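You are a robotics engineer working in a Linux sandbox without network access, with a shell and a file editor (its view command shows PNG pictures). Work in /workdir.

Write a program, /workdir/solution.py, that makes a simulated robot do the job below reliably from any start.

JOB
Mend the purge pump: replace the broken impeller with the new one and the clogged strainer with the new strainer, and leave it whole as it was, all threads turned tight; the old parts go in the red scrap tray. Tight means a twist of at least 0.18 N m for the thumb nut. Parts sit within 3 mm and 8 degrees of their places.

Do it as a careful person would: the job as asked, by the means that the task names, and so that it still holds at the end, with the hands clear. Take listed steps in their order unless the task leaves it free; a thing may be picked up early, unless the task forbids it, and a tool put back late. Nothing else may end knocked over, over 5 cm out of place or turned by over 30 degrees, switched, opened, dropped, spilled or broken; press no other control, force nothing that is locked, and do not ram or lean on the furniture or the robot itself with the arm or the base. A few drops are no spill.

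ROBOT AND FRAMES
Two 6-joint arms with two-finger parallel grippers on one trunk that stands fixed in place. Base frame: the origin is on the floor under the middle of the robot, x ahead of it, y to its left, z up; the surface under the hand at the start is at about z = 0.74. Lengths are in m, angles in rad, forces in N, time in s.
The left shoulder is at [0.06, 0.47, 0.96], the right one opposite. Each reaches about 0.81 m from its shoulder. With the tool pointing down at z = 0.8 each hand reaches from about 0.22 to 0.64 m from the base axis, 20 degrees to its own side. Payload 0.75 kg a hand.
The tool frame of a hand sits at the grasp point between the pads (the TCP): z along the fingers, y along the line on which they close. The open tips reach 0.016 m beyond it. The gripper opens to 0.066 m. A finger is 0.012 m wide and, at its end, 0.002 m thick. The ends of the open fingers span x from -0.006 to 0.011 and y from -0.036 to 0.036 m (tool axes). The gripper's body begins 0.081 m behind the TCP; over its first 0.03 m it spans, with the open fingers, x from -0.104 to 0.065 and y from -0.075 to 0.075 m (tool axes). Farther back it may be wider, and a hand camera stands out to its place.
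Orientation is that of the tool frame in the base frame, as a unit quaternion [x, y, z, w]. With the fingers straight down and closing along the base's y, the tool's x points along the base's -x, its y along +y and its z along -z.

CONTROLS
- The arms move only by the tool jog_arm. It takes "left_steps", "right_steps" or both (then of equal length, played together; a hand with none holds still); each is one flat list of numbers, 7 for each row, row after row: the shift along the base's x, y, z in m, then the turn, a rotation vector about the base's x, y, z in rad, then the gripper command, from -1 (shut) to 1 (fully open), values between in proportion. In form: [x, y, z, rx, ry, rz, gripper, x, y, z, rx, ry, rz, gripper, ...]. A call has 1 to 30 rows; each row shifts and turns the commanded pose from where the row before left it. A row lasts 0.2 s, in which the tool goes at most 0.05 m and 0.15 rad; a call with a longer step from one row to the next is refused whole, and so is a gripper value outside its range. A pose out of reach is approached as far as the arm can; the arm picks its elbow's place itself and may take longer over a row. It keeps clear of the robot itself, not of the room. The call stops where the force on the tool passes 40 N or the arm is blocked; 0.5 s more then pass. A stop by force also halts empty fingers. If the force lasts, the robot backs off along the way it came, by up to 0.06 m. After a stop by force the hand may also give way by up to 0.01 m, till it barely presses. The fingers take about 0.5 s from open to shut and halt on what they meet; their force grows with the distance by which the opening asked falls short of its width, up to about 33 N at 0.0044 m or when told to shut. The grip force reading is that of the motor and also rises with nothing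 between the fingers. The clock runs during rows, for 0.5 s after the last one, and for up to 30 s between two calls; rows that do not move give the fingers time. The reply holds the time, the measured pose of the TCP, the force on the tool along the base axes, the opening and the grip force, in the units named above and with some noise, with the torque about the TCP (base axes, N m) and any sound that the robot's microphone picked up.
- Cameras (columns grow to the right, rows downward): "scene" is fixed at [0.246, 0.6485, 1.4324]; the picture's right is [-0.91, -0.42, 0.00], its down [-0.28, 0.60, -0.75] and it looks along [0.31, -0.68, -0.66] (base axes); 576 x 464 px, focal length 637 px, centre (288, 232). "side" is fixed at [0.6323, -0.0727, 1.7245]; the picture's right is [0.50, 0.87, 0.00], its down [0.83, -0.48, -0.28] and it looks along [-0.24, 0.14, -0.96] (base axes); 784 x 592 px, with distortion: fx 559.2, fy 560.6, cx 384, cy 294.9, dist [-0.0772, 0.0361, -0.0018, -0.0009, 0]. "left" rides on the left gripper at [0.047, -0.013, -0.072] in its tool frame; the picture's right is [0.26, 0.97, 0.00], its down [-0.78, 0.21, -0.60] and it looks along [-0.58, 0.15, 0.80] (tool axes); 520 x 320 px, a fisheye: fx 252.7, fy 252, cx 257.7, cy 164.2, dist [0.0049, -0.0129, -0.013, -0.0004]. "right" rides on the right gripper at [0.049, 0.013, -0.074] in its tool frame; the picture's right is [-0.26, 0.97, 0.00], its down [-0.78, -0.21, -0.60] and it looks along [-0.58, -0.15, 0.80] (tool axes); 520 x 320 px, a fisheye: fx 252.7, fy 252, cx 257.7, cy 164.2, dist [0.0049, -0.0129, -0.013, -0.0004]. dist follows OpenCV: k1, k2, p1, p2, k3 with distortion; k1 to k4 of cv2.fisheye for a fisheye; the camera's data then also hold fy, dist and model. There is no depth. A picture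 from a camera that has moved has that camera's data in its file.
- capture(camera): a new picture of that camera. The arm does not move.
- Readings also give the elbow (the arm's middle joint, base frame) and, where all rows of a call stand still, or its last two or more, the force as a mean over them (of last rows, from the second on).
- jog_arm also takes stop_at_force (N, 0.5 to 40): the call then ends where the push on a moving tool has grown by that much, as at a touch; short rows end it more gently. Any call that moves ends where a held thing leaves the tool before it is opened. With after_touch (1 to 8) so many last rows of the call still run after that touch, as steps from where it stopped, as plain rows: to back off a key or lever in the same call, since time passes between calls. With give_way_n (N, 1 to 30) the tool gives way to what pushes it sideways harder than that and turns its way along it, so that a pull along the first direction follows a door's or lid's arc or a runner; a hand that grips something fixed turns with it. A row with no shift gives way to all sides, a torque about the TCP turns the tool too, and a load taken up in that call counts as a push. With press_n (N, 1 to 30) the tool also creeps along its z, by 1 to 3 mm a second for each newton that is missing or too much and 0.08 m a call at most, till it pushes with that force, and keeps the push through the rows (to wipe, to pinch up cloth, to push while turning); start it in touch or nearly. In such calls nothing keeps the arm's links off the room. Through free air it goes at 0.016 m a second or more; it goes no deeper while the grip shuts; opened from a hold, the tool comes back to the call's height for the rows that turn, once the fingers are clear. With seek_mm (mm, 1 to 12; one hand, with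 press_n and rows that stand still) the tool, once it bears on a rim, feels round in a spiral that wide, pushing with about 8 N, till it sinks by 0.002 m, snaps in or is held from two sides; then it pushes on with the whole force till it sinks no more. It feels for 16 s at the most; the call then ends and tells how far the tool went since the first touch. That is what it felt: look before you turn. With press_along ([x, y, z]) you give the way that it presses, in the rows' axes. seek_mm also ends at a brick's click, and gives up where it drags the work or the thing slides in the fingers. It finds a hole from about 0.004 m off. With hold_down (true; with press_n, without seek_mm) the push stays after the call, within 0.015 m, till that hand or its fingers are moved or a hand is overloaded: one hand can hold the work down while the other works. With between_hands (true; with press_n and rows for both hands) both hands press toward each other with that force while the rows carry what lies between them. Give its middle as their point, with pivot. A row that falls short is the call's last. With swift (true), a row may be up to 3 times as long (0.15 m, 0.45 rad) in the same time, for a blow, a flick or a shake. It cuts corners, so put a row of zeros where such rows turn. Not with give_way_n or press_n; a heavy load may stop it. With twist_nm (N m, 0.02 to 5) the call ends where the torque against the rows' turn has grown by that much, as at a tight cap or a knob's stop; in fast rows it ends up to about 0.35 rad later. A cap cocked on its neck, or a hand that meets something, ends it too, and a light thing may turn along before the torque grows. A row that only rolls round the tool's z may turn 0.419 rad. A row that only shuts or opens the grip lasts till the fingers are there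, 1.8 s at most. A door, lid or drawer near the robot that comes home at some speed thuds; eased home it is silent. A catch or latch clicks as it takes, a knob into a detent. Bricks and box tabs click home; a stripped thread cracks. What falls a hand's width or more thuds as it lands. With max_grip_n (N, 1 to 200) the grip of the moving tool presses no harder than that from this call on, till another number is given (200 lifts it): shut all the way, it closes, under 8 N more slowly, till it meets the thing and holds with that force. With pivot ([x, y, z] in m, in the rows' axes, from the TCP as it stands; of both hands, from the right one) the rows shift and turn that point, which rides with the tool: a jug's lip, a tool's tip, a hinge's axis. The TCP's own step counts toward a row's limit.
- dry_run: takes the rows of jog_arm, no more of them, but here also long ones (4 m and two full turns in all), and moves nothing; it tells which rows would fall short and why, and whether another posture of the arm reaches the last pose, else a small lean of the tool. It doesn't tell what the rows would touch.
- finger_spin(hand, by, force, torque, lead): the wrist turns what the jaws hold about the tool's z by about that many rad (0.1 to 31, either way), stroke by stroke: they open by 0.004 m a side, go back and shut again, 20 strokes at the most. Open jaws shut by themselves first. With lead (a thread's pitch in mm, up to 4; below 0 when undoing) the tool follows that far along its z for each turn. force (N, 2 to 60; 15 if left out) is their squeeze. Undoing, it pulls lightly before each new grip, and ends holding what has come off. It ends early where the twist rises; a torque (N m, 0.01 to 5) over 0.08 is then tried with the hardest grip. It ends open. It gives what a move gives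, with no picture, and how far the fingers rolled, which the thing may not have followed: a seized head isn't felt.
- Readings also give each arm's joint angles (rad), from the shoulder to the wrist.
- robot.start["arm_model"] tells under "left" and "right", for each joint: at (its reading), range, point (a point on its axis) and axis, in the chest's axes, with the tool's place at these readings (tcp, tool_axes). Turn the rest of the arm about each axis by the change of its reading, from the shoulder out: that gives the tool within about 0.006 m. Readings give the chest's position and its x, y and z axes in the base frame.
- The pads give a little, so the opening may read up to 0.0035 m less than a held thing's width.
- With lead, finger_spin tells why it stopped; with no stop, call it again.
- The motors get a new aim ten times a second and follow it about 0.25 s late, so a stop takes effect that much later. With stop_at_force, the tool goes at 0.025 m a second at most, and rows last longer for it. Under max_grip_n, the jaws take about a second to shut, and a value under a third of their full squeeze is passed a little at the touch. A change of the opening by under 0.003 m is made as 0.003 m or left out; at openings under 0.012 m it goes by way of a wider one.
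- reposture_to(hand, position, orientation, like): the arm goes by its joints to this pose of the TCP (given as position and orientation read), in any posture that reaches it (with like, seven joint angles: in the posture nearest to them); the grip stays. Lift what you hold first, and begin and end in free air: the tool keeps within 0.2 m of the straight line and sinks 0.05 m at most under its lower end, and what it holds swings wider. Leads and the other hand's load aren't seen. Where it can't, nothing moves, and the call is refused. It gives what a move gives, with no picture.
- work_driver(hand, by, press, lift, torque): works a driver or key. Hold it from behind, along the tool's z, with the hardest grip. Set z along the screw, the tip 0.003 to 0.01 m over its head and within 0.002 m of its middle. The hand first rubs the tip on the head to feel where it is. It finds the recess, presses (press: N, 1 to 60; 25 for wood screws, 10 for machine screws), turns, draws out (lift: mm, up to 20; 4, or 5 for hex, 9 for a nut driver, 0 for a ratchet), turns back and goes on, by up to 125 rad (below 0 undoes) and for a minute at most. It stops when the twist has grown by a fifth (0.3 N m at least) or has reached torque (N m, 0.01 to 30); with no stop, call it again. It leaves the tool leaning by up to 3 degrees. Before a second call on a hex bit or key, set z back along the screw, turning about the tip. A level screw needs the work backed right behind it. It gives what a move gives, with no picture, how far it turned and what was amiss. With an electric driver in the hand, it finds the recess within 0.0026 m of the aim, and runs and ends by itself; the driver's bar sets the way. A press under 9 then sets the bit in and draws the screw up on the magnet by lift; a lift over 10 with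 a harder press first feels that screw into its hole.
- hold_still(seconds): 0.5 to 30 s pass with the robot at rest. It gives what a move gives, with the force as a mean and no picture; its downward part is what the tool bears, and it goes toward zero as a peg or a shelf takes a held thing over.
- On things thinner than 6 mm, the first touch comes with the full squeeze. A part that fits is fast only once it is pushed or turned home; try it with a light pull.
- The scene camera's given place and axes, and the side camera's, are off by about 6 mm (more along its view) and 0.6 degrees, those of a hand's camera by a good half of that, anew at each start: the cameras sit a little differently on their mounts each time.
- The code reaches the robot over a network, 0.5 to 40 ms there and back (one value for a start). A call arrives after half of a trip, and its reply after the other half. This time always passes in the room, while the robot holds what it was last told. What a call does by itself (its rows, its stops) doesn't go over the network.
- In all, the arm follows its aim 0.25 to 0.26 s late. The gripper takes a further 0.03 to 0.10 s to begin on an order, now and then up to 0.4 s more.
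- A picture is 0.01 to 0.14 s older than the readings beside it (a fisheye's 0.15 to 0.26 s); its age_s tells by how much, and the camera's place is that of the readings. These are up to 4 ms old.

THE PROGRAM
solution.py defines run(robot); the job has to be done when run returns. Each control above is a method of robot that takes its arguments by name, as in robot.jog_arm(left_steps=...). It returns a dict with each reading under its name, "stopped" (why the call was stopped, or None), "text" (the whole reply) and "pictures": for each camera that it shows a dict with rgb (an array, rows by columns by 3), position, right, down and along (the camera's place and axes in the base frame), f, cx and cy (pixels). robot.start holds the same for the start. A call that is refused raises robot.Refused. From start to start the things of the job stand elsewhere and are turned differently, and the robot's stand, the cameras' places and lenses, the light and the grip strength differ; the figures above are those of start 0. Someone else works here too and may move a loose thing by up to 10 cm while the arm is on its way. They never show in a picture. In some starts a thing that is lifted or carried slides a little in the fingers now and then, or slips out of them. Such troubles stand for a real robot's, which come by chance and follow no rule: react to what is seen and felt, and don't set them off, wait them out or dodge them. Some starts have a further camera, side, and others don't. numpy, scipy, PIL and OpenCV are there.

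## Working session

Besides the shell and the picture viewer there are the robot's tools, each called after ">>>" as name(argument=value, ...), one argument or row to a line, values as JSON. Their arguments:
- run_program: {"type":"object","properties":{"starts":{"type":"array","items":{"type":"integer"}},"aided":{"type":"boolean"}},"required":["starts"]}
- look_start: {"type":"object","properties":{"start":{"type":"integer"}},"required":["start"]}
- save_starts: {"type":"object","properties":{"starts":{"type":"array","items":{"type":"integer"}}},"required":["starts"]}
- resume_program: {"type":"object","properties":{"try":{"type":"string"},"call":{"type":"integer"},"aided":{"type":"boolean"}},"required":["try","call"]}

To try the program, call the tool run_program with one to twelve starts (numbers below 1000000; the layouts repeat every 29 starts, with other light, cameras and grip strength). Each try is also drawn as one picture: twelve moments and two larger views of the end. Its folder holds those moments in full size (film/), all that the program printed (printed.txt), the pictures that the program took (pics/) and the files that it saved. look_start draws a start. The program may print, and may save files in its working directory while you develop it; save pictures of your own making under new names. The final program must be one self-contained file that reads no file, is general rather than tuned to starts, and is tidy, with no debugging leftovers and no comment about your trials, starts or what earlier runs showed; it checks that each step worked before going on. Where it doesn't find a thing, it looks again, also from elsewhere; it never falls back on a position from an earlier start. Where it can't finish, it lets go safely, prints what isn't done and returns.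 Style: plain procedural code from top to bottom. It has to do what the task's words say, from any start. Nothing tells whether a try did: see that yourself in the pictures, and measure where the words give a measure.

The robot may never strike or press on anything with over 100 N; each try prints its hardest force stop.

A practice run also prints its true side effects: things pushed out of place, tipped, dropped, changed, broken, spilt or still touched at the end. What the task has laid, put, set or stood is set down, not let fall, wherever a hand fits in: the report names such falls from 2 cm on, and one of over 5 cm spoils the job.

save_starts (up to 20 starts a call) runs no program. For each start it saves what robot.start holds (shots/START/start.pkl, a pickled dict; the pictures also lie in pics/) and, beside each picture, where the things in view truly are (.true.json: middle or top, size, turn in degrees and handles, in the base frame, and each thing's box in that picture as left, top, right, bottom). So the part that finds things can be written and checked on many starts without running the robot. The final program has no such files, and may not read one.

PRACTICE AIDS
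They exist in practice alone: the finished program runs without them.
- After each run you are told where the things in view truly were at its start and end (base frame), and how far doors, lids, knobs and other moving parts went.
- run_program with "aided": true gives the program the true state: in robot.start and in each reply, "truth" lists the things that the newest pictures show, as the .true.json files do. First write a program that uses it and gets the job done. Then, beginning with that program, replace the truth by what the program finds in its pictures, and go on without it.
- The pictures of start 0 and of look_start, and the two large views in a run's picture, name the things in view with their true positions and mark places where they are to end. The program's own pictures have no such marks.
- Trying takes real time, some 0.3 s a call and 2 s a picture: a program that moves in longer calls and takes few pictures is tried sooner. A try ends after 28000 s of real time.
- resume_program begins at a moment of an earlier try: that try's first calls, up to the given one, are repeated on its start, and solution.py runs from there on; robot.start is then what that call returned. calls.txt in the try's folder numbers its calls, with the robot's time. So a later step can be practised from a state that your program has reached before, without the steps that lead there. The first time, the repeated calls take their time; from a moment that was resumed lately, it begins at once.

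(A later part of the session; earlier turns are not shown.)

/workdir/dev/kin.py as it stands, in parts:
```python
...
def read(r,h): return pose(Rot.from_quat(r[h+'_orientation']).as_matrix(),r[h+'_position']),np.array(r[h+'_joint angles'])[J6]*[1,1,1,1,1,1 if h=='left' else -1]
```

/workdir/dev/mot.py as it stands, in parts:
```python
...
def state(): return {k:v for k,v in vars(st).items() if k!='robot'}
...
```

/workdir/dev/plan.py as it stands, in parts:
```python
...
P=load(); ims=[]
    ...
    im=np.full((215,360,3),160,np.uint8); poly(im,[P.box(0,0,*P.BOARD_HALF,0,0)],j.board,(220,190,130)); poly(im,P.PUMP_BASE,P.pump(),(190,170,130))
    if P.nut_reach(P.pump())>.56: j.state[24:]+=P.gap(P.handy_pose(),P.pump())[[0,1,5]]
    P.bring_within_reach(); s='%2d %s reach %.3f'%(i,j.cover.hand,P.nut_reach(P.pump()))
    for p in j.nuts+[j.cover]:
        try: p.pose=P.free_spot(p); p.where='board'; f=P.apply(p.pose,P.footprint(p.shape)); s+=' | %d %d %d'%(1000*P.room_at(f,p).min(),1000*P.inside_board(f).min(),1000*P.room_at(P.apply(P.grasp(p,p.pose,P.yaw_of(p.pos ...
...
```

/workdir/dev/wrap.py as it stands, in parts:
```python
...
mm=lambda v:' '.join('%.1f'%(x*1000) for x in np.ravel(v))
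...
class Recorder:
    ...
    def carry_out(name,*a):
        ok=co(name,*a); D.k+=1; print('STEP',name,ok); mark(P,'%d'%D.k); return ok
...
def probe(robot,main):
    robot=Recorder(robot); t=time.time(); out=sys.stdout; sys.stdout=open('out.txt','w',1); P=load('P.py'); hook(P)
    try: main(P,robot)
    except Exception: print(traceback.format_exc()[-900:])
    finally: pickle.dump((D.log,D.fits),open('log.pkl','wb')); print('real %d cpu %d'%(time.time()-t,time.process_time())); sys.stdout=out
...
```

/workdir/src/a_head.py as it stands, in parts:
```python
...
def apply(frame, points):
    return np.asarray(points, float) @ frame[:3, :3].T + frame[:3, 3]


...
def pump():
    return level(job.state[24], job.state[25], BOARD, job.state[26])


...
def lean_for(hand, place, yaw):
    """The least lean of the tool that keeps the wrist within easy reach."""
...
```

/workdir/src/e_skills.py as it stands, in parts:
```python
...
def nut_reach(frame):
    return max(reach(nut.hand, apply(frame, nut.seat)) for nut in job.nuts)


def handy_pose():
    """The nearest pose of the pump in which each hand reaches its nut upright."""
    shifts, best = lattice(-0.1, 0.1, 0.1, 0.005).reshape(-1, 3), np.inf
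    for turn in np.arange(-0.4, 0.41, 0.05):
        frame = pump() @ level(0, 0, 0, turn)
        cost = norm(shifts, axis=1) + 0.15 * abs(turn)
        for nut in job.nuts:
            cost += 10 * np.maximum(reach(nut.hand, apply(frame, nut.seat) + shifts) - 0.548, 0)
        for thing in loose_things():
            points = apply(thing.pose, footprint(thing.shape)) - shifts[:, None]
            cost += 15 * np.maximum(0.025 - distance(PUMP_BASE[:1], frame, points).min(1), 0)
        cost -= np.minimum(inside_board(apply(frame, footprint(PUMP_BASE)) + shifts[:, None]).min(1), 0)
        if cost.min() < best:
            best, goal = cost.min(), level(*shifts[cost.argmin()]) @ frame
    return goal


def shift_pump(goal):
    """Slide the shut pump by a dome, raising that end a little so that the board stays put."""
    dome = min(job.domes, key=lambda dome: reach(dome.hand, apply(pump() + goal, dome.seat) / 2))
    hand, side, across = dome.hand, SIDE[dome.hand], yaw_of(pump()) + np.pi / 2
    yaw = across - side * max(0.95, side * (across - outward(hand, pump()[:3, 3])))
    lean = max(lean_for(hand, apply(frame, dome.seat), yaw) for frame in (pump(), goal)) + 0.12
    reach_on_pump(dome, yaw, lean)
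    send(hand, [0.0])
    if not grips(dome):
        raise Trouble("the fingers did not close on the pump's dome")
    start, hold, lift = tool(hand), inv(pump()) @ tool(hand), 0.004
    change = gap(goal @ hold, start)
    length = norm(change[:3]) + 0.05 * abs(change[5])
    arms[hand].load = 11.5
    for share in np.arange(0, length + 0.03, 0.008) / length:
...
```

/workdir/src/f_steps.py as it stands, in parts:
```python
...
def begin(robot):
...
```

```bash
cd /workdir && python3 - <<'E'
s=open('src/e_skills.py').read()
s=s.replace("np.arange(-0.4, 0.41, 0.05)","np.arange(-0.7, 0.71, 0.07)")
s=s.replace("""    lean = max(lean_for(hand, apply(frame, dome.seat), yaw) for frame in (pump(), goal)) + 0.12
""","""    lean = 0.12 + max(lean_for(hand, apply(frame, dome.seat), yaw + gap(frame, pump())[5])
                      for frame in (pump(), goal))
""")
open('src/e_skills.py','w').write(s)
s=open('dev/plan.py').read()
s=s.replace("if P.nut_reach(P.pump())>.56: j.state[24:]+=P.gap(P.handy_pose(),P.pump())[[0,1,5]]","d=P.gap(P.handy_pose(),P.pump())[[0,1,5]]*(P.nut_reach(P.pump())>.56); j.state[24:]+=d").replace("P.nut_reach(P.pump()))\n","P.nut_reach(P.pump()))+' '+mm(d)\n")
open('dev/plan.py','w').write(s)
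E
python3 dev/plan.py
```

```text
 0 left reach 0.535 0.0 0.0 0.0 | 52 57 43 | 83 61 61 | 50 31 74 5.2s
 1 left reach 0.546 -55.0 -60.0 0.0 | 50 57 44 | 64 51 40 | 51 29 75 6.7s
 2 right reach 0.556 0.0 0.0 0.0 | 61 57 44 | 140 41 63 | 59 35 75 6.4s
 3 left reach 0.540 0.0 0.0 0.0 | 60 57 42 | 52 71 46 | 38 57 38 6.1s
 4 right reach 0.536 0.0 0.0 0.0 | 64 117 43 | 22 101 13 | 29 6 38 5.3s
 5 left reach 0.547 -25.0 -45.0 0.0 | 50 137 42 | 52 61 40 | 49 31 84 7.0s
 6 right reach 0.548 -35.0 50.0 0.0 | 58 47 44 | 62 87 40 | 52 33 75 7.9s
 7 left reach 0.546 -45.0 -15.0 0.0 | 59 77 43 | 52 51 42 | 51 36 68 8.9s
 8 left reach 0.547 -30.0 25.0 0.0 | 47 47 41 | 62 51 44 | 52 31 59 6.6s
 9 right reach 0.548 -15.0 30.0 0.0 | 62 57 40 | 33 27 10 | 38 22 65 6.3s
10 right reach 0.547 0.0 0.0 0.0 | 61 117 40 | 32 81 27 | 41 20 71 6.3s
11 right reach 0.549 0.0 -0.0 0.0 | 65 57 43 | 59 27 16 | 52 27 74 7.2s
12 left reach 0.548 -35.0 -5.0 -700.0 | 53 57 42 | 52 71 42 | 50 46 74 9.7s
13 right reach 0.548 -40.0 15.0 0.0 | 82 87 63 | 32 71 27 | 40 20 47 6.6s
14 left reach 0.539 0.0 0.0 0.0 | 69 77 47 | 49 51 44 | 52 36 84 9.3s
15 right reach 0.546 -20.0 -5.0 0.0 | 71 57 50 | 34 137 18 | 43 22 65 6.5s
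16 left reach 0.545 0.0 0.0 0.0 | 88 77 45 | 52 81 44 | 53 32 83 7.9s
17 right reach 0.548 -30.0 25.0 0.0 | 50 57 52 | 43 37 21 | 43 23 73 7.8s
18 right reach 0.548 -45.0 60.0 70.0 | 80 67 50 | 32 137 22 | 46 22 64 6.7s
19 right reach 0.550 -0.0 0.0 0.0 | 59 57 42 | 187 51 120 | 58 30 90 10.5s
20 left reach 0.547 -45.0 -55.0 0.0 | 50 47 40 | 102 51 56 | 29 107 34 5.0s
21 left reach 0.547 -55.0 -30.0 0.0 | 54 107 40 | 80 51 39 | 55 30 88 7.4s
22 left reach 0.545 -15.0 -15.0 0.0 | 54 67 42 | 52 81 48 | 54 31 60 8.1s
23 right reach 0.548 -60.0 -60.0 0.0 | 74 67 53 | 22 101 19 | 28 6 37 5.4s
24 left reach 0.552 0.0 -0.0 0.0 | 61 67 40 | 52 71 44 | 49 32 83 8.3s
25 right reach 0.558 -0.0 -0.0 0.0 | 60 57 42 | 23 147 21 | 49 33 69 8.0s
26 right reach 0.547 -40.0 -10.0 0.0 | 94 87 70 | 40 27 10 | 43 23 46 7.1s
27 right reach 0.547 -60.0 75.0 0.0 | 59 57 47 | 54 77 40 | 50 52 70 8.6s
28 right reach 0.547 -55.0 -55.0 0.0 | 52 147 40 | 39 37 18 | 46 23 49 7.3s
```

```bash
cd /workdir && cat > solution.py <<'E'
import sys; sys.path.insert(0,'/workdir/dev')
from wrap import *
def run(robot): probe(robot,main)
def main(P,robot):
    P.begin(robot); j=P.job
    nut=j.nuts[int(os.getcwd().split('start')[-1])%2]
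    for s in [('bear',P.get_bearings),('reach',P.bring_within_reach),('off',P.lay_aside,nut),('on',P.screw_on,nut),('back',P.put_back)]:
        if not P.carry_out(*s): break
E
```

```text
(no output)
```

>>> run_program(
  starts=[12,1,27,3,20,18],
  aided=true,
)

```text
start 12: the program ran to its end; ended at 435 s after 273 calls; force stops 0; side effects: none; picture: runs/017_start12/film.png
truly, at the start (base frame, m): purge pump body middle [0.424, 0.036, 0.793], turned -46.0 degrees; new impeller middle [0.51, 0.279, 0.762], turned 0.0 degrees; new strainer middle [0.293, 0.079, 0.763], turned -176.0 degrees; pump cover middle [0.424, 0.036, 0.826], turned -46.0 degrees; thumb nut middle [0.378, 0.083, 0.832], turned -46.0 degrees; thumb nut middle [0.47, -0.011, 0.832], turned -46.0 degrees; red scrap tray top [0.45, -0.155, 0.753], turned -90.0 degrees; purge pump parts board middle [0.38, 0.08, 0.744], turned -90.0 degrees; red scrap tray middle [0.45, -0.155, 0.761], turned -90.0 degrees; folded teal t-shirt middle [0.323, -0.358, 0.771], turned -89.0 degrees; folded teal t-shirt middle [0.317, -0.352, 0.75], turned -91.0 degrees; yellow t-shirt middle [0.544, -0.345, 0.769], its own corners (two of the hem, then the upper outer ends) [[0.592, -0.365, 0.742], [0.526, -0.359, 0.741], [0.458, -0.365, 0.741], [0.609, -0.307, 0.741]], the middle of its top edge [0.489, -0.33, 0.762], 20% lying open
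truly, at the end (base frame, m): purge pump body middle [0.407, 0.039, 0.793], turned -53.0 degrees; new impeller middle [0.509, 0.278, 0.762], turned 0.0 degrees; new strainer middle [0.292, 0.078, 0.763], turned -176.0 degrees; pump cover middle [0.407, 0.039, 0.826], turned -53.0 degrees; thumb nut middle [0.368, 0.091, 0.832], turned 127.0 degrees; thumb nut middle [0.447, -0.014, 0.832], turned -53.0 degrees; red scrap tray top [0.449, -0.156, 0.753], turned -90.0 degrees; folded teal t-shirt middle [0.323, -0.358, 0.771], turned -89.0 degrees; folded teal t-shirt middle [0.317, -0.352, 0.75], turned -91.0 degrees; red long-sleeved top middle [0.45, 0.498, 0.768], its own corners (two of the hem, then the upper outer ends) [[0.463, 0.414, 0.744], [0.419, 0.423, 0.741], [0.377, 0.502, 0.755], [0.448, 0.558, 0.755]], the middle of its top edge [0.369, 0.519, 0.753], 15% lying open; yellow t-shirt middle [0.544, -0.345, 0.769], its own corners (two of the hem, then the upper outer ends) [[0.592, -0.365, 0.742], [0.526, -0.359, 0.741], [0.458, -0.365, 0.741], [0.609, -0.307, 0.741]], the middle of its top edge [0.489, -0.33, 0.762], 20% lying open; red scrap tray middle [0.449, -0.156, 0.761], turned -90.0 degrees; purge pump parts board middle [0.379, 0.079, 0.744], turned -90.0 degrees

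start 1: the program ran to its end; ended at 484 s after 324 calls; force stops 0; side effects: none; picture: runs/017_start1/film.png
truly, at the start (base frame, m): purge pump body middle [0.417, 0.065, 0.793], turned -51.0 degrees; new impeller middle [0.467, 0.254, 0.762], turned -109.0 degrees; new strainer middle [0.413, 0.226, 0.763], turned -175.0 degrees; pump cover middle [0.417, 0.065, 0.826], turned -51.0 degrees; thumb nut middle [0.375, 0.116, 0.832], turned -51.0 degrees; thumb nut middle [0.458, 0.013, 0.832], turned -51.0 degrees; red scrap tray top [0.5, -0.155, 0.753], turned -90.0 degrees; purge pump parts board middle [0.43, 0.08, 0.744], turned -90.0 degrees; red scrap tray middle [0.5, -0.155, 0.761], turned -90.0 degrees; folded teal t-shirt middle [0.373, -0.358, 0.771], turned -89.0 degrees; folded teal t-shirt middle [0.367, -0.353, 0.75], turned -91.0 degrees
truly, at the end (base frame, m): purge pump body middle [0.412, 0.065, 0.793], turned -56.0 degrees; new impeller middle [0.491, 0.277, 0.762], turned -109.0 degrees; new strainer middle [0.437, 0.248, 0.763], turned -175.0 degrees; pump cover middle [0.412, 0.065, 0.826], turned -56.0 degrees; thumb nut middle [0.376, 0.12, 0.832], turned -56.0 degrees; thumb nut middle [0.449, 0.01, 0.832], turned -7.0 degrees; red scrap tray top [0.525, -0.132, 0.753], turned -90.0 degrees; folded teal t-shirt middle [0.373, -0.358, 0.771], turned -89.0 degrees; folded teal t-shirt middle [0.367, -0.353, 0.75], turned -91.0 degrees; red long-sleeved top middle [0.5, 0.498, 0.768], its own corners (two of the hem, then the upper outer ends) [[0.516, 0.421, 0.742], [0.469, 0.424, 0.741], [0.427, 0.502, 0.755], [0.498, 0.558, 0.755]], the middle of its top edge [0.419, 0.519, 0.753], 15% lying open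; yellow t-shirt middle [0.593, -0.345, 0.769], its own corners (two of the hem, then the upper outer ends) [[0.642, -0.365, 0.742], [0.576, -0.36, 0.741], [0.508, -0.365, 0.741], [0.659, -0.307, 0.741]], the middle of its top edge [0.539, -0.33, 0.762], 20% lying open; purge pump parts board middle [0.454, 0.102, 0.744], turned -90.0 degrees

start 27: the program ran to its end; ended at 504 s after 343 calls; force stops 2, the hardest at 40 N; side effects: none; picture: runs/017_start27/film.png
truly, at the start (base frame, m): purge pump body middle [0.451, -0.107, 0.793], turned -90.0 degrees; new impeller middle [0.553, 0.118, 0.762], turned -127.0 degrees; new strainer middle [0.391, 0.154, 0.763], turned 29.0 degrees; pump cover middle [0.451, -0.107, 0.826], turned -90.0 degrees; thumb nut middle [0.451, -0.041, 0.832], turned -90.0 degrees; thumb nut middle [0.451, -0.173, 0.832], turned -90.0 degrees; red scrap tray top [0.5, -0.305, 0.753], turned -90.0 degrees; purge pump parts board middle [0.43, -0.07, 0.744], turned -90.0 degrees; red scrap tray middle [0.5, -0.305, 0.761], turned -90.0 degrees; red long-sleeved top middle [0.5, 0.348, 0.768], its own corners (two of the hem, then the upper outer ends) [[0.513, 0.264, 0.744], [0.469, 0.273, 0.741], [0.427, 0.352, 0.755], [0.498, 0.408, 0.755]], the middle of its top edge [0.419, 0.369, 0.753], 15% lying open; folded teal t-shirt middle [0.373, -0.508, 0.771], turned -89.0 degrees; folded teal t-shirt middle [0.366, -0.503, 0.75], turned -91.0 degrees
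truly, at the end (base frame, m): purge pump body middle [0.444, -0.105, 0.793], turned -86.0 degrees; new impeller middle [0.579, 0.086, 0.762], turned -127.0 degrees; new strainer middle [0.417, 0.123, 0.763], turned 29.0 degrees; pump cover middle [0.444, -0.105, 0.826], turned -86.0 degrees; thumb nut middle [0.439, -0.04, 0.832], turned -86.0 degrees; thumb nut middle [0.449, -0.171, 0.832], turned 96.0 degrees; red scrap tray top [0.525, -0.337, 0.753], turned -90.0 degrees; folded teal t-shirt middle [0.373, -0.514, 0.771], turned -91.0 degrees; folded teal t-shirt middle [0.367, -0.508, 0.75], turned -93.0 degrees; red long-sleeved top middle [0.5, 0.348, 0.768], its own corners (two of the hem, then the upper outer ends) [[0.513, 0.264, 0.744], [0.469, 0.273, 0.741], [0.427, 0.352, 0.755], [0.498, 0.408, 0.755]], the middle of its top edge [0.419, 0.369, 0.753], 15% lying open; red scrap tray middle [0.525, -0.337, 0.761], turned -90.0 degrees; yellow t-shirt middle [0.594, -0.496, 0.768], its own corners (two of the hem, then the upper outer ends) [[0.642, -0.515, 0.741], [0.576, -0.51, 0.741], [0.508, -0.515, 0.741], [0.66, -0.458, 0.741]], the middle of its top edge [0.538, -0.48, 0.762], 20% lying open; purge pump parts board middle [0.455, -0.101, 0.744], turned -90.0 degrees

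start 3: the program ran to its end; ended at 445 s after 282 calls; force stops 0; side effects: none; picture: runs/017_start3/film.png
truly, at the start (base frame, m): purge pump body middle [0.388, 0.005, 0.793], turned -72.0 degrees; new impeller middle [0.521, 0.227, 0.762], turned -70.0 degrees; new strainer middle [0.373, 0.224, 0.763], turned 51.0 degrees; pump cover middle [0.388, 0.005, 0.826], turned -72.0 degrees; thumb nut middle [0.368, 0.068, 0.832], turned -72.0 degrees; thumb nut middle [0.407, -0.058, 0.832], turned -72.0 degrees; red scrap tray top [0.5, -0.205, 0.753], turned -90.0 degrees; purge pump parts board middle [0.43, 0.03, 0.744], turned -90.0 degrees; red scrap tray middle [0.5, -0.205, 0.761], turned -90.0 degrees; folded teal t-shirt middle [0.373, -0.408, 0.771], turned -89.0 degrees
truly, at the end (base frame, m): purge pump body middle [0.386, 0.0, 0.793], turned -75.0 degrees; new impeller middle [0.521, 0.228, 0.762], turned -70.0 degrees; new strainer middle [0.373, 0.224, 0.763], turned 51.0 degrees; pump cover middle [0.386, 0.0, 0.826], turned -75.0 degrees; thumb nut middle [0.37, 0.064, 0.832], turned -75.0 degrees; thumb nut middle [0.403, -0.063, 0.832], turned 30.0 degrees; red scrap tray top [0.501, -0.205, 0.753], turned -90.0 degrees; folded teal t-shirt middle [0.373, -0.408, 0.771], turned -89.0 degrees; folded teal t-shirt middle [0.367, -0.402, 0.75], turned -91.0 degrees; red long-sleeved top middle [0.5, 0.448, 0.768], its own corners (two of the hem, then the upper outer ends) [[0.513, 0.364, 0.744], [0.469, 0.373, 0.741], [0.427, 0.452, 0.755], [0.498, 0.508, 0.755]], the middle of its top edge [0.419, 0.469, 0.753], 15% lying open; yellow t-shirt middle [0.594, -0.395, 0.769], its own corners (two of the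 hem, then the upper outer ends) [[0.642, -0.415, 0.742], [0.576, -0.409, 0.741], [0.508, -0.415, 0.741], [0.659, -0.357, 0.741]], the middle of its top edge [0.539, -0.38, 0.762], 20% lying open; red scrap tray middle [0.501, -0.205, 0.761], turned -90.0 degrees

start 20: the program ran to its end; ended at 533 s after 371 calls; force stops 5, the hardest at 40 N; side effects: pp cover is still touched; picture: runs/017_start20/film.png
truly, at the start (base frame, m): purge pump body middle [0.461, 0.065, 0.793], turned -89.0 degrees; new impeller middle [0.518, 0.291, 0.762], turned 34.0 degrees; new strainer middle [0.441, 0.212, 0.763], turned -7.0 degrees; pump cover middle [0.461, 0.065, 0.826], turned -89.0 degrees; thumb nut middle [0.459, 0.131, 0.832], turned -89.0 degrees; thumb nut middle [0.462, -0.001, 0.832], turned -89.0 degrees; red scrap tray top [0.6, -0.205, 0.753], turned -90.0 degrees; purge pump parts board middle [0.53, 0.03, 0.744], turned -90.0 degrees; red scrap tray middle [0.6, -0.205, 0.761], turned -90.0 degrees; folded teal t-shirt middle [0.473, -0.408, 0.771], turned -89.0 degrees; folded teal t-shirt middle [0.467, -0.403, 0.75], turned -91.0 degrees; red long-sleeved top middle [0.6, 0.448, 0.768], its own corners (two of the hem, then the upper outer ends) [[0.613, 0.364, 0.744], [0.569, 0.373, 0.741], [0.527, 0.452, 0.755], [0.598, 0.508, 0.755]], the middle of its top edge [0.519, 0.469, 0.753], 15% lying open
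truly, at the end (base frame, m): purge pump body middle [0.432, 0.022, 0.793], turned -89.0 degrees; new impeller middle [0.52, 0.292, 0.762], turned 33.0 degrees; new strainer middle [0.443, 0.213, 0.763], turned -7.0 degrees; pump cover middle [0.432, 0.022, 0.826], turned -89.0 degrees; thumb nut middle [0.43, 0.088, 0.832], turned 30.0 degrees; thumb nut middle [0.433, -0.044, 0.832], turned -89.0 degrees; red scrap tray top [0.601, -0.204, 0.753], turned -90.0 degrees; purge pump parts board middle [0.531, 0.031, 0.744], turned -90.0 degrees; folded teal t-shirt middle [0.473, -0.408, 0.771], turned -89.0 degrees; folded teal t-shirt middle [0.467, -0.403, 0.75], turned -91.0 degrees; red scrap tray middle [0.601, -0.204, 0.761], turned -90.0 degrees

start 18: the program ran to its end; ended at 564 s after 393 calls; force stops 5, the hardest at 40 N; side effects: pp cover is still touched; picture: runs/017_start18/film.png
truly, at the start (base frame, m): purge pump body middle [0.439, -0.06, 0.793], turned -120.0 degrees; new impeller middle [0.534, 0.21, 0.762], turned 37.0 degrees; new strainer middle [0.471, 0.106, 0.763], turned 116.0 degrees; pump cover middle [0.439, -0.06, 0.826], turned -120.0 degrees; thumb nut middle [0.472, -0.003, 0.832], turned -120.0 degrees; thumb nut middle [0.406, -0.117, 0.832], turned -120.0 degrees; red scrap tray top [0.55, -0.255, 0.753], turned -90.0 degrees; red scrap tray middle [0.55, -0.255, 0.761], turned -90.0 degrees; folded teal t-shirt middle [0.423, -0.458, 0.771], turned -89.0 degrees; folded teal t-shirt middle [0.416, -0.453, 0.75], turned -91.0 degrees; purge pump parts board middle [0.48, -0.02, 0.744], turned -90.0 degrees; yellow t-shirt middle [0.643, -0.445, 0.769], its own corners (two of the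 hem, then the upper outer ends) [[0.692, -0.465, 0.742], [0.626, -0.46, 0.741], [0.558, -0.465, 0.741], [0.709, -0.407, 0.741]], the middle of its top edge [0.589, -0.43, 0.762], 20% lying open
truly, at the end (base frame, m): purge pump body middle [0.397, -0.005, 0.793], turned -110.0 degrees; new impeller middle [0.535, 0.212, 0.762], turned 37.0 degrees; new strainer middle [0.472, 0.108, 0.763], turned 116.0 degrees; pump cover middle [0.397, -0.005, 0.826], turned -110.0 degrees; thumb nut middle [0.42, 0.056, 0.832], turned -28.0 degrees; thumb nut middle [0.374, -0.067, 0.832], turned -110.0 degrees; red scrap tray top [0.551, -0.253, 0.753], turned -90.0 degrees; purge pump parts board middle [0.481, -0.018, 0.744], turned -90.0 degrees; red scrap tray middle [0.551, -0.253, 0.761], turned -90.0 degrees; red long-sleeved top middle [0.55, 0.398, 0.768], its own corners (two of the hem, then the upper outer ends) [[0.563, 0.314, 0.744], [0.519, 0.323, 0.741], [0.477, 0.402, 0.755], [0.548, 0.458, 0.755]], the middle of its top edge [0.469, 0.419, 0.753], 15% lying open; folded teal t-shirt middle [0.416, -0.453, 0.75], turned -91.0 degrees; folded teal t-shirt middle [0.423, -0.458, 0.771], turned -89.0 degrees
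```

```bash
cd /workdir && cat runs/017_start3/out.txt | cut -c1-220
```

```text
   spot 15 spot 0.54 370.0 9.0 -69
   fit 22 see_pump 0.72 d 15.8 -5.2 0.3 | 8 20 -71 at 385.8 3.8 749.3
   fit 30 see_pump 0.78 d -12.5 0.7 2.7 | -39 69 85 at 377.6 4.6 751.7
   spot 43 find_board 0.75 430.0 30.0 -90
   spot 43 spot 0.65 502.0 -201.0 -87
   fit 45 <genexpr> 0.74 d -2.4 -2.5 -3.6 | -1 1 -43 at 499.6 -203.5 745.4
   fit 45 <genexpr> 0.75 d -2.4 -2.5 -3.6 | -1 1 -43 at 499.6 -203.5 745.4
   spot 45 spot 0.36 520.0 228.0 0
   fit 49 <genexpr> 0.73 d -0.2 -0.8 -0.8 | 0 0 0 at 519.8 227.2 748.2
   fit 49 <genexpr> 0.73 d -0.2 -0.8 -0.8 | 0 0 0 at 519.8 227.2 748.2
   spot 49 spot 0.43 379.0 228.0 0
   fit 52 <genexpr> 0.74 d -6.0 -3.2 -1.7 | 0 0 0 at 373.0 224.8 747.3
   fit 52 <genexpr> 0.74 d -6.0 -3.2 -1.7 | 0 0 0 at 373.0 224.8 747.3
STEP bear True
MARK 1 52 t 83.6 | body 388 5 793 y-72 t0; new impel 521 227 762 y-70 t0; new strai 373 224 763 y51 t0; pump cove 388 5 826 y-72 t0; thumb nut 368 68 832 y-72 t0; thumb nut 407 -58 832 y-72 t0; parts boa 430 30 744 y-90 
STEP reach True
MARK 2 52 t 83.6 | body 388 5 793 y-72 t0; new impel 521 227 762 y-70 t0; new strai 373 224 763 y51 t0; pump cove 388 5 826 y-72 t0; thumb nut 368 68 832 y-72 t0; thumb nut 407 -58 832 y-72 t0; parts boa 430 30 744 y-90 
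   fit 56 see_pump 0.68 d -0.4 -1.1 -0.2 | 2 -7 -2 at 387.4 5.6 748.8
   fit 58 see_pump 0.65 d 0.4 0.6 0.0 | 3 -4 2 at 386.3 5.6 749.0
   fit 61 see_pump 0.65 d 0.6 -0.0 -0.6 | 0 -3 -1 at 386.3 4.9 748.4
  63 stroke tip 65.7 0.5 82.8 defl 0 -4 7 1 -6 4 w 24.3 Fz 0.3 M -0.01 1.80
  65 stroke tip 65.4 0.1 83.9 defl 0 -2 7 -1 -8 4 w 25.1 Fz 2.8 M -0.01 1.80
  67 stroke tip 65.0 -0.5 83.6 defl -2 -2 6 1 -8 5 w 24.3 Fz 1.0 M -0.03 1.79
   fit 69 see_pump 0.61 d -0.5 0.2 -0.7 | 2 -2 3 at 385.2 4.9 748.3
   fit 69 see_nut 0.54 d 0.0 0.0 0.1 | 0 0 0 at 405.1 -58.2 823.4
  69 nut tip 64.3 1.4 84.6 defl -2 -2 7 1 -1 -6 w 34.6 Fz 0.1 M -0.01 rise 0.9 seen 0.9
  72 stroke tip 66.0 1.1 85.1 defl 2 2 0 -2 3 5 w 25.1 Fz -0.2 M -0.03 1.80
  74 stroke tip 65.6 0.6 86.8 defl 0 2 6 0 -6 14 w 24.7 Fz 0.9 M -0.09 1.79
  76 stroke tip 65.2 0.4 87.1 defl 0 2 7 -2 -7 4 w 24.7 Fz -0.2 M -0.05 1.80
  78 stroke tip 64.6 0.1 87.1 defl -2 2 7 0 -7 14 w 24.7 Fz 4.4 M -0.07 1.79
   fit 80 see_pump 0.61 d 0.1 0.4 0.2 | 3 -6 -3 at 384.9 5.0 749.2
   fit 80 see_nut 0.44 d 0.0 0.0 0.2 | 0 0 0 at 404.4 -58.3 825.3
  80 nut tip 64.9 1.4 87.0 defl -2 2 7 2 -4 -2 w 33.8 Fz 0.1 M 0.06 rise 2.0 seen 2.2
  86 stroke tip 66.2 1.5 84.7 defl 2 -2 7 -1 -6 6 w 24.7 Fz -0.7 M -0.07 1.79
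  88 stroke tip 65.4 0.7 83.8 defl 0 -2 4 -1 -3 11 w 24.3 Fz -0.3 M -0.03 1.79
  90 stroke tip 65.4 0.8 84.3 defl 0 0 2 -1 -1 9 w 25.1 Fz -0.9 M -0.01 1.79
  92 stroke tip 66.5 1.0 84.1 defl 2 -2 5 -1 -6 7 w 24.3 Fz 0.8 M -0.04 1.79
   fit 94 see_pump 0.65 d 0.8 -0.8 -1.2 | -2 2 -2 at 385.0 3.7 747.8
   fit 94 see_nut 0.64 d 0.0 0.0 0.1 | 0 0 0 at 405.0 -59.1 825.3
  94 nut tip 64.9 1.5 84.3 defl 2 -2 2 -1 4 -6 w 34.2 Fz 0.3 M -0.01 rise 3.1 seen 3.2
  99 stroke tip 65.7 0.5 86.4 defl 1 -3 7 -2 -3 9 w 25.1 Fz -1.1 M 0.0 1.79
  101 stroke tip 64.5 -0.6 86.1 defl -2 -3 6 -2 -3 4 w 24.7 Fz -0.1 M -0.02 1.80
  103 stroke tip 65.3 0.2 87.2 defl 0 -1 6 -2 -3 7 w 24.7 Fz 0.0 M 0.0 1.79
  105 stroke tip 65.4 0.1 86.6 defl 0 -1 4 -2 -1 10 w 25.1 Fz 0.2 M -0.02 1.79
   fit 107 see_pump 0.65 d -0.4 0.4 -0.4 | 1 2 -7 at 384.6 4.3 748.6
   fit 107 see_nut 0.55 d 0.0 0.0 0.1 | 0 0 0 at 404.3 -58.9 826.9
  107 nut tip 65.8 1.3 87.1 defl 0 -1 4 0 1 -2 w 33.8 Fz 1.0 M 0.04 rise 4.3 seen 4.3
  110 stroke tip 65.6 0.0 86.7 defl 0 1 -2 -1 3 7 w 24.7 Fz 0.1 M -0.03 1.79
  112 stroke tip 66.1 1.0 88.7 defl 1 1 5 1 -4 11 w 24.7 Fz 1.3 M -0.03 1.79
  114 stroke tip 64.8 -0.8 88.7 defl -2 1 5 -1 -8 10 w 25.1 Fz 0.1 M -0.07 1.79
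  116 stroke tip 65.5 0.1 88.7 defl 0 1 5 -1 -6 9 w 24.3 Fz 0.0 M -0.04 1.79
   fit 118 see_pump 0.63 d 0.6 -0.7 -0.1 | -1 0 -2 at 385.4 3.4 748.9
   fit 118 see_nut 0.52 d 0.0 0.0 0.0 | 0 0 0 at 404.8 -59.6 828.4
  118 nut tip 64.3 1.4 88.7 defl 0 1 5 1 1 4 w 34.6 Fz -0.3 M -0.01 rise 5.4 seen 5.4
  122 stroke tip 66.0 0.7 88.7 defl 0 0 2 0 2 11 w 25.1 Fz -0.7 M -0.03 1.79
  124 stroke tip 66.1 0.6 89.2 defl 0 0 4 0 -1 13 w 24.3 Fz -0.1 M -0.03 1.79
  126 stroke tip 65.9 0.8 90.7 defl 0 0 9 0 -7 7 w 24.7 Fz 0.6 M 0.01 1.79
  128 stroke tip 65.8 0.8 91.2 defl 1 2 7 -3 -5 7 w 25.1 Fz -0.1 M 0.01 1.79
   fit 130 see_pump 0.66 d -0.6 0.3 0.1 | 2 -1 3 at 384.8 3.8 749.1
   fit 130 see_nut 0.58 d 0.0 0.0 0.0 | 0 0 0 at 404.3 -59.4 829.0
  130 nut tip 66.8 1.3 90.9 defl 1 2 6 0 -5 -2 w 33.8 Fz 1.3 M 0.0 rise 6.0 seen 6.0
   fit 136 look 0.61 d 0.3 0.3 -0.4 | -2 3 0 at 405.0 -59.8 845.1
   fit 139 look 0.65 d -0.4 -0.2 1.1 | -5 28 0 at 379.7 -193.7 792.3
   fit 145 see_loose 0.57 d 0.5 -0.8 0.4 | 0 0 0 at 381.6 -193.7 749.6
STEP off True
MARK 3 145 t 238.3 | body 387 4 793 y-73 t0; new impel 521 227 762 y-70 t0; new strai 373 224 763 y51 t0; pump cove 387 4 826 y-73 t0; thumb nut 368 67 832 y-73 t0; thumb nut 382 -194 758 y58 t0; red scrap 500 -205 761 y
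   fit 148 see_loose 0.66 d 0.1 0.5 -1.6 | 0 0 0 at 381.7 -193.2 747.9
   fit 150 see_loose 0.59 d -0.7 -0.7 0.3 | 0 0 0 at 381.0 -193.8 748.2
   fit 153 see_loose 0.69 d -0.1 0.0 0.5 | 0 0 0 at 380.9 -193.8 748.7
   fit 157 look 0.69 d 0.1 0.1 -0.2 | 5 -6 0 at 381.1 -193.6 759.6
   fit 160 look 0.67 d 0.2 0.3 -0.9 | -2 3 0 at 402.7 -58.2 864.7
   fit 160 see_pump 0.76 d -1.1 0.5 0.7 | -1 -4 5 at 383.6 4.0 749.7
   fit 162 look 0.68 d -0.0 -0.0 -0.0 | -1 1 0 at 401.8 -59.7 845.9
   fit 162 see_pump 0.72 d 1.5 -0.3 0.5 | 1 -5 0 at 384.6 3.8 749.5
  164 hover foot -0.1 0.4 21.3 tilt -3.6 -4.2 yaw 0 defl 0 0 0 -1 1 4 w 24.3 Fz -1.2 M -0.02
  165 press foot -0.2 0.4 9.5 tilt -10.1 5.9 yaw 0 defl 0 15 4 0 -5 1 w 24.3 Fz -0.1 M 0.02
  166 press foot -1.0 1.2 5.7 tilt -8.2 4.7 yaw 0 defl 0 20 0 -1 3 0 w 24.3 Fz 1.9 M 0.02
  167 press foot 0.5 0.9 4.0 tilt -13.6 13.2 yaw 0 defl 2 16 7 -3 -4 0 w 24.3 Fz 3.4 M 0.01
  168 press foot 0.3 1.2 4.3 tilt -13.0 12.4 yaw 0 defl 0 19 1 6 3 0 w 24.3 Fz 5.1 M 0.03
   fit 169 look 0.64 d -0.1 -0.1 0.4 | 5 -4 0 at 405.2 -59.4 828.3
   fit 169 see_pump 0.69 d 1.2 -0.3 0.1 | 6 -8 -1 at 384.7 3.4 749.1
  169 seen foot -0.2 1.3 5.4 tilt -12.9 11.0 yaw 0 defl 0 19 1 6 3 0 w 24.3 Fz 5.1 M 0.03
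   fit 173 see_pump 0.58 d 0.9 -0.1 0.7 | 3 -3 2 at 384.6 2.9 749.7
   fit 173 see_nut 0.48 d 0.0 0.0 0.3 | 0 0 0 at 404.6 -60.1 829.8
  173 nut tip 65.3 1.3 87.7 defl 0 0 0 0 3 7 w 34.2 Fz -0.2 M -0.02 rise 6.0 seen 6.3
  178 stroke tip 65.5 1.1 89.4 defl 0 0 6 0 -2 -10 w 25.1 Fz 0.0 M 0.03 1.79
  180 stroke tip 65.7 0.8 88.8 defl 0 0 4 0 -1 -8 w 24.7 Fz 0.0 M 0.06 1.79
  182 stroke tip 65.4 0.3 88.8 defl 0 0 4 -2 -2 -10 w 24.7 Fz 2.9 M 0.02 1.79
  184 stroke tip 66.0 -0.5 89.5 defl 0 4 -1 -2 -2 -12 w 25.1 Fz 3.1 M -0.02 1.79
   fit 186 see_pump 0.64 d -0.5 -0.3 0.0 | -2 2 -9 at 383.7 2.3 749.0
   fit 186 see_nut 0.60 d 0.0 0.0 0.1 | 0 0 0 at 403.6 -60.5 828.0
  186 nut tip 66.1 1.3 89.4 defl 0 4 -1 1 1 -1 w 33.8 Fz 0.0 M 0.0 rise 4.9 seen 4.9
  190 stroke tip 66.4 -0.4 89.5 defl 0 0 0 2 -1 -9 w 24.3 Fz -0.5 M 0.05 1.79
  192 stroke tip 67.0 -0.9 89.8 defl 2 0 1 -3 -6 -9 w 25.1 Fz 0.3 M 0.02 1.79
  194 stroke tip 66.2 -0.9 89.8 defl 0 0 1 -1 -4 -11 w 24.3 Fz -0.3 M 0.06 1.79
  196 stroke tip 66.2 -0.9 89.8 defl 0 0 1 -1 -4 -13 w 24.7 Fz -0.3 M 0.01 1.79
   fit 198 see_pump 0.64 d -1.0 -0.9 -0.6 | -1 2 -11 at 383.0 1.7 748.4
   fit 198 see_nut 0.54 d 0.0 0.0 0.2 | 0 0 0 at 402.1 -61.4 826.4
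  198 nut tip 66.1 1.1 90.3 defl 0 0 1 2 -4 -1 w 33.8 Fz -0.8 M 0.01 rise 3.7 seen 3.9
  201 stroke tip 66.0 0.5 87.7 defl 0 2 2 1 -2 -7 w 25.1 Fz 0.1 M 0.03 1.79
  203 stroke tip 66.6 -0.4 87.2 defl 0 1 0 1 -4 -13 w 24.3 Fz -0.8 M 0.01 1.79
  205 stroke tip 66.2 0.1 87.7 defl 0 2 2 1 -4 -12 w 25.1 Fz -0.1 M 0.03 1.79
  207 stroke tip 66.8 0.5 87.7 defl 2 2 2 -1 -4 -12 w 24.3 Fz 0.2 M 0.02 1.79
   fit 209 see_pump 0.64 d 0.3 -1.2 -0.6 | -1 3 -10 at 383.5 0.6 748.4
   fit 209 see_nut 0.55 d 0.0 0.0 0.0 | 0 0 0 at 402.0 -62.7 825.2
  209 nut tip 66.0 1.0 87.7 defl 2 1 0 1 -2 4 w 34.6 Fz -0.5 M 0.0 rise 2.7 seen 2.7
  213 stroke tip 65.3 1.0 85.1 defl 0 -1 4 1 0 -8 w 24.7 Fz 0.1 M 0.03 1.79
  215 stroke tip 65.8 0.3 85.1 defl 0 -1 4 1 -4 -13 w 24.7 Fz 1.4 M 0.06 1.79
  217 stroke tip 66.1 -0.2 85.2 defl 0 -1 4 1 -7 -8 w 24.3 Fz 0.5 M 0.03 1.79
  219 stroke tip 65.7 0.6 84.6 defl 1 -1 2 -1 0 -8 w 25.1 Fz 0.2 M 0.05 1.79
   fit 221 see_pump 0.64 d 0.0 0.1 0.4 | 1 -1 -2 at 383.7 0.8 749.4
   fit 221 see_nut 0.53 d 0.0 0.0 0.1 | 0 0 0 at 401.9 -62.7 825.1
  221 nut tip 65.7 1.6 85.2 defl 1 1 2 1 2 -3 w 33.8 Fz 0.9 M -0.02 rise 1.6 seen 1.7
  225 stroke tip 66.2 -0.2 86.2 defl 0 0 2 0 -2 -12 w 24.3 Fz 0.2 M 0.07 1.79
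  227 stroke tip 66.8 -0.7 87.3 defl 0 2 2 1 -7 -8 w 24.7 Fz 3.2 M -0.01 1.79
  229 stroke tip 66.1 -0.0 87.9 defl 0 2 4 0 -5 -10 w 24.7 Fz -0.1 M 0.03 1.79
  231 stroke tip 66.5 -0.2 87.3 defl 0 2 2 1 -4 -3 w 24.3 Fz -0.2 M -0.02 1.80
   fit 233 see_pump 0.63 d 0.0 -0.9 -0.0 | 0 -2 -6 at 383.7 -0.2 749.0
   fit 233 see_nut 0.56 d 0.0 0.0 0.2 | 0 0 0 at 401.4 -63.7 823.7
  233 nut tip 65.4 0.9 87.2 defl 0 2 2 1 -2 -1 w 34.2 Fz 0.2 M -0.01 rise 0.5 seen 0.7
  238 stroke tip 66.1 -0.5 85.1 defl 0 0 0 0 -2 -10 w 25.1 Fz -0.6 M 0.04 1.79
  ! 240 stopped in row 6 (right hand): the torque grew by the amount asked; the commanded pose is now the measured one ['stopped in row 6 (right hand): the torque grew by the amount asked; the commanded pose is now the m
  240 stroke tip 66.1 0.3 85.6 defl 0 22 6 0 0 0 w 24.3 Fz 1.4 M -0.24 0.98
  ! 243 stopped in row 3 (right hand): the held thing left the tool; the commanded pose is now the measured one ['stopped in row 3 (right hand): the held thing left the tool; the commanded pose is now the measured one']
Trouble trying to on: the right arm stopped in row 3 (right hand): the held thing left the tool; the commanded pose is now the measured one
   fit 248 see_pump 0.67 d 0.3 0.3 0.7 | -1 1 -2 at 383.8 0.1 749.7
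   fit 250 see_pump 0.66 d -0.1 0.4 0.5 | 0 0 -1 at 383.6 0.5 749.5
   fit 257 see_pump 0.65 d 0.2 -0.4 0.1 | 1 -4 -2 at 383.8 -0.1 749.1
   fit 262 see_pump 0.60 d 0.4 -0.5 -0.8 | -1 2 0 at 383.6 -0.8 748.2
   fit 262 see_nut 0.57 d 0.0 0.0 0.0 | 0 0 0 at 401.6 -64.1 822.5
  262 nut tip 66.2 -0.3 84.8 defl -2 -1 4 6 -6 -1 w 33.8 Fz -0.8 M 0.01 rise 0.1 seen 0.2
  ! 268 stopped in row 2 (right hand): the torque grew by the amount asked; the commanded pose is now the measured one ['stopped in row 2 (right hand): the torque grew by the amount asked; the commanded pose is now the m
  268 stroke tip 65.1 -0.1 83.4 defl 0 22 6 0 0 0 w 24.3 Fz 2.7 M -0.11 0.06
  ! 271 stopped in row 8 (right hand): the torque grew by the amount asked; the commanded pose is now the measured one ['stopped in row 8 (right hand): the torque grew by the amount asked; the commanded pose is now the m
  271 stroke tip 65.2 -0.2 85.1 defl 0 22 6 0 0 0 w 24.3 Fz 0.2 M -0.17 0.40
   fit 274 see_pump 0.57 d -0.9 0.3 0.2 | 0 1 -8 at 382.8 -0.3 749.2
   fit 274 see_nut 0.53 d 0.0 0.0 0.0 | 0 0 0 at 400.3 -63.9 823.3
  274 nut tip 65.3 2.9 93.0 defl -7 2 24 21 -27 -8 w 34.2 Fz -1.8 M -0.02 rise 0.1 seen 0.1
STEP on True
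MARK 4 278 t 436.5 | body 386 0 793 y-75 t0; new impel 521 228 762 y-70 t0; new strai 373 224 763 y51 t0; pump cove 386 0 826 y-75 t0; thumb nut 370 64 832 y-75 t0; thumb nut 403 -63 832 y30 t0; parts boa 430 31 744 y-90
STEP back True
MARK 5 282 t 445.1 | body 386 0 793 y-75 t0; new impel 521 228 762 y-70 t0; new strai 373 224 763 y51 t0; pump cove 386 0 826 y-75 t0; thumb nut 370 64 832 y-75 t0; thumb nut 403 -63 832 y30 t0; parts boa 430 31 744 y-90
real 1131 cpu 20
```

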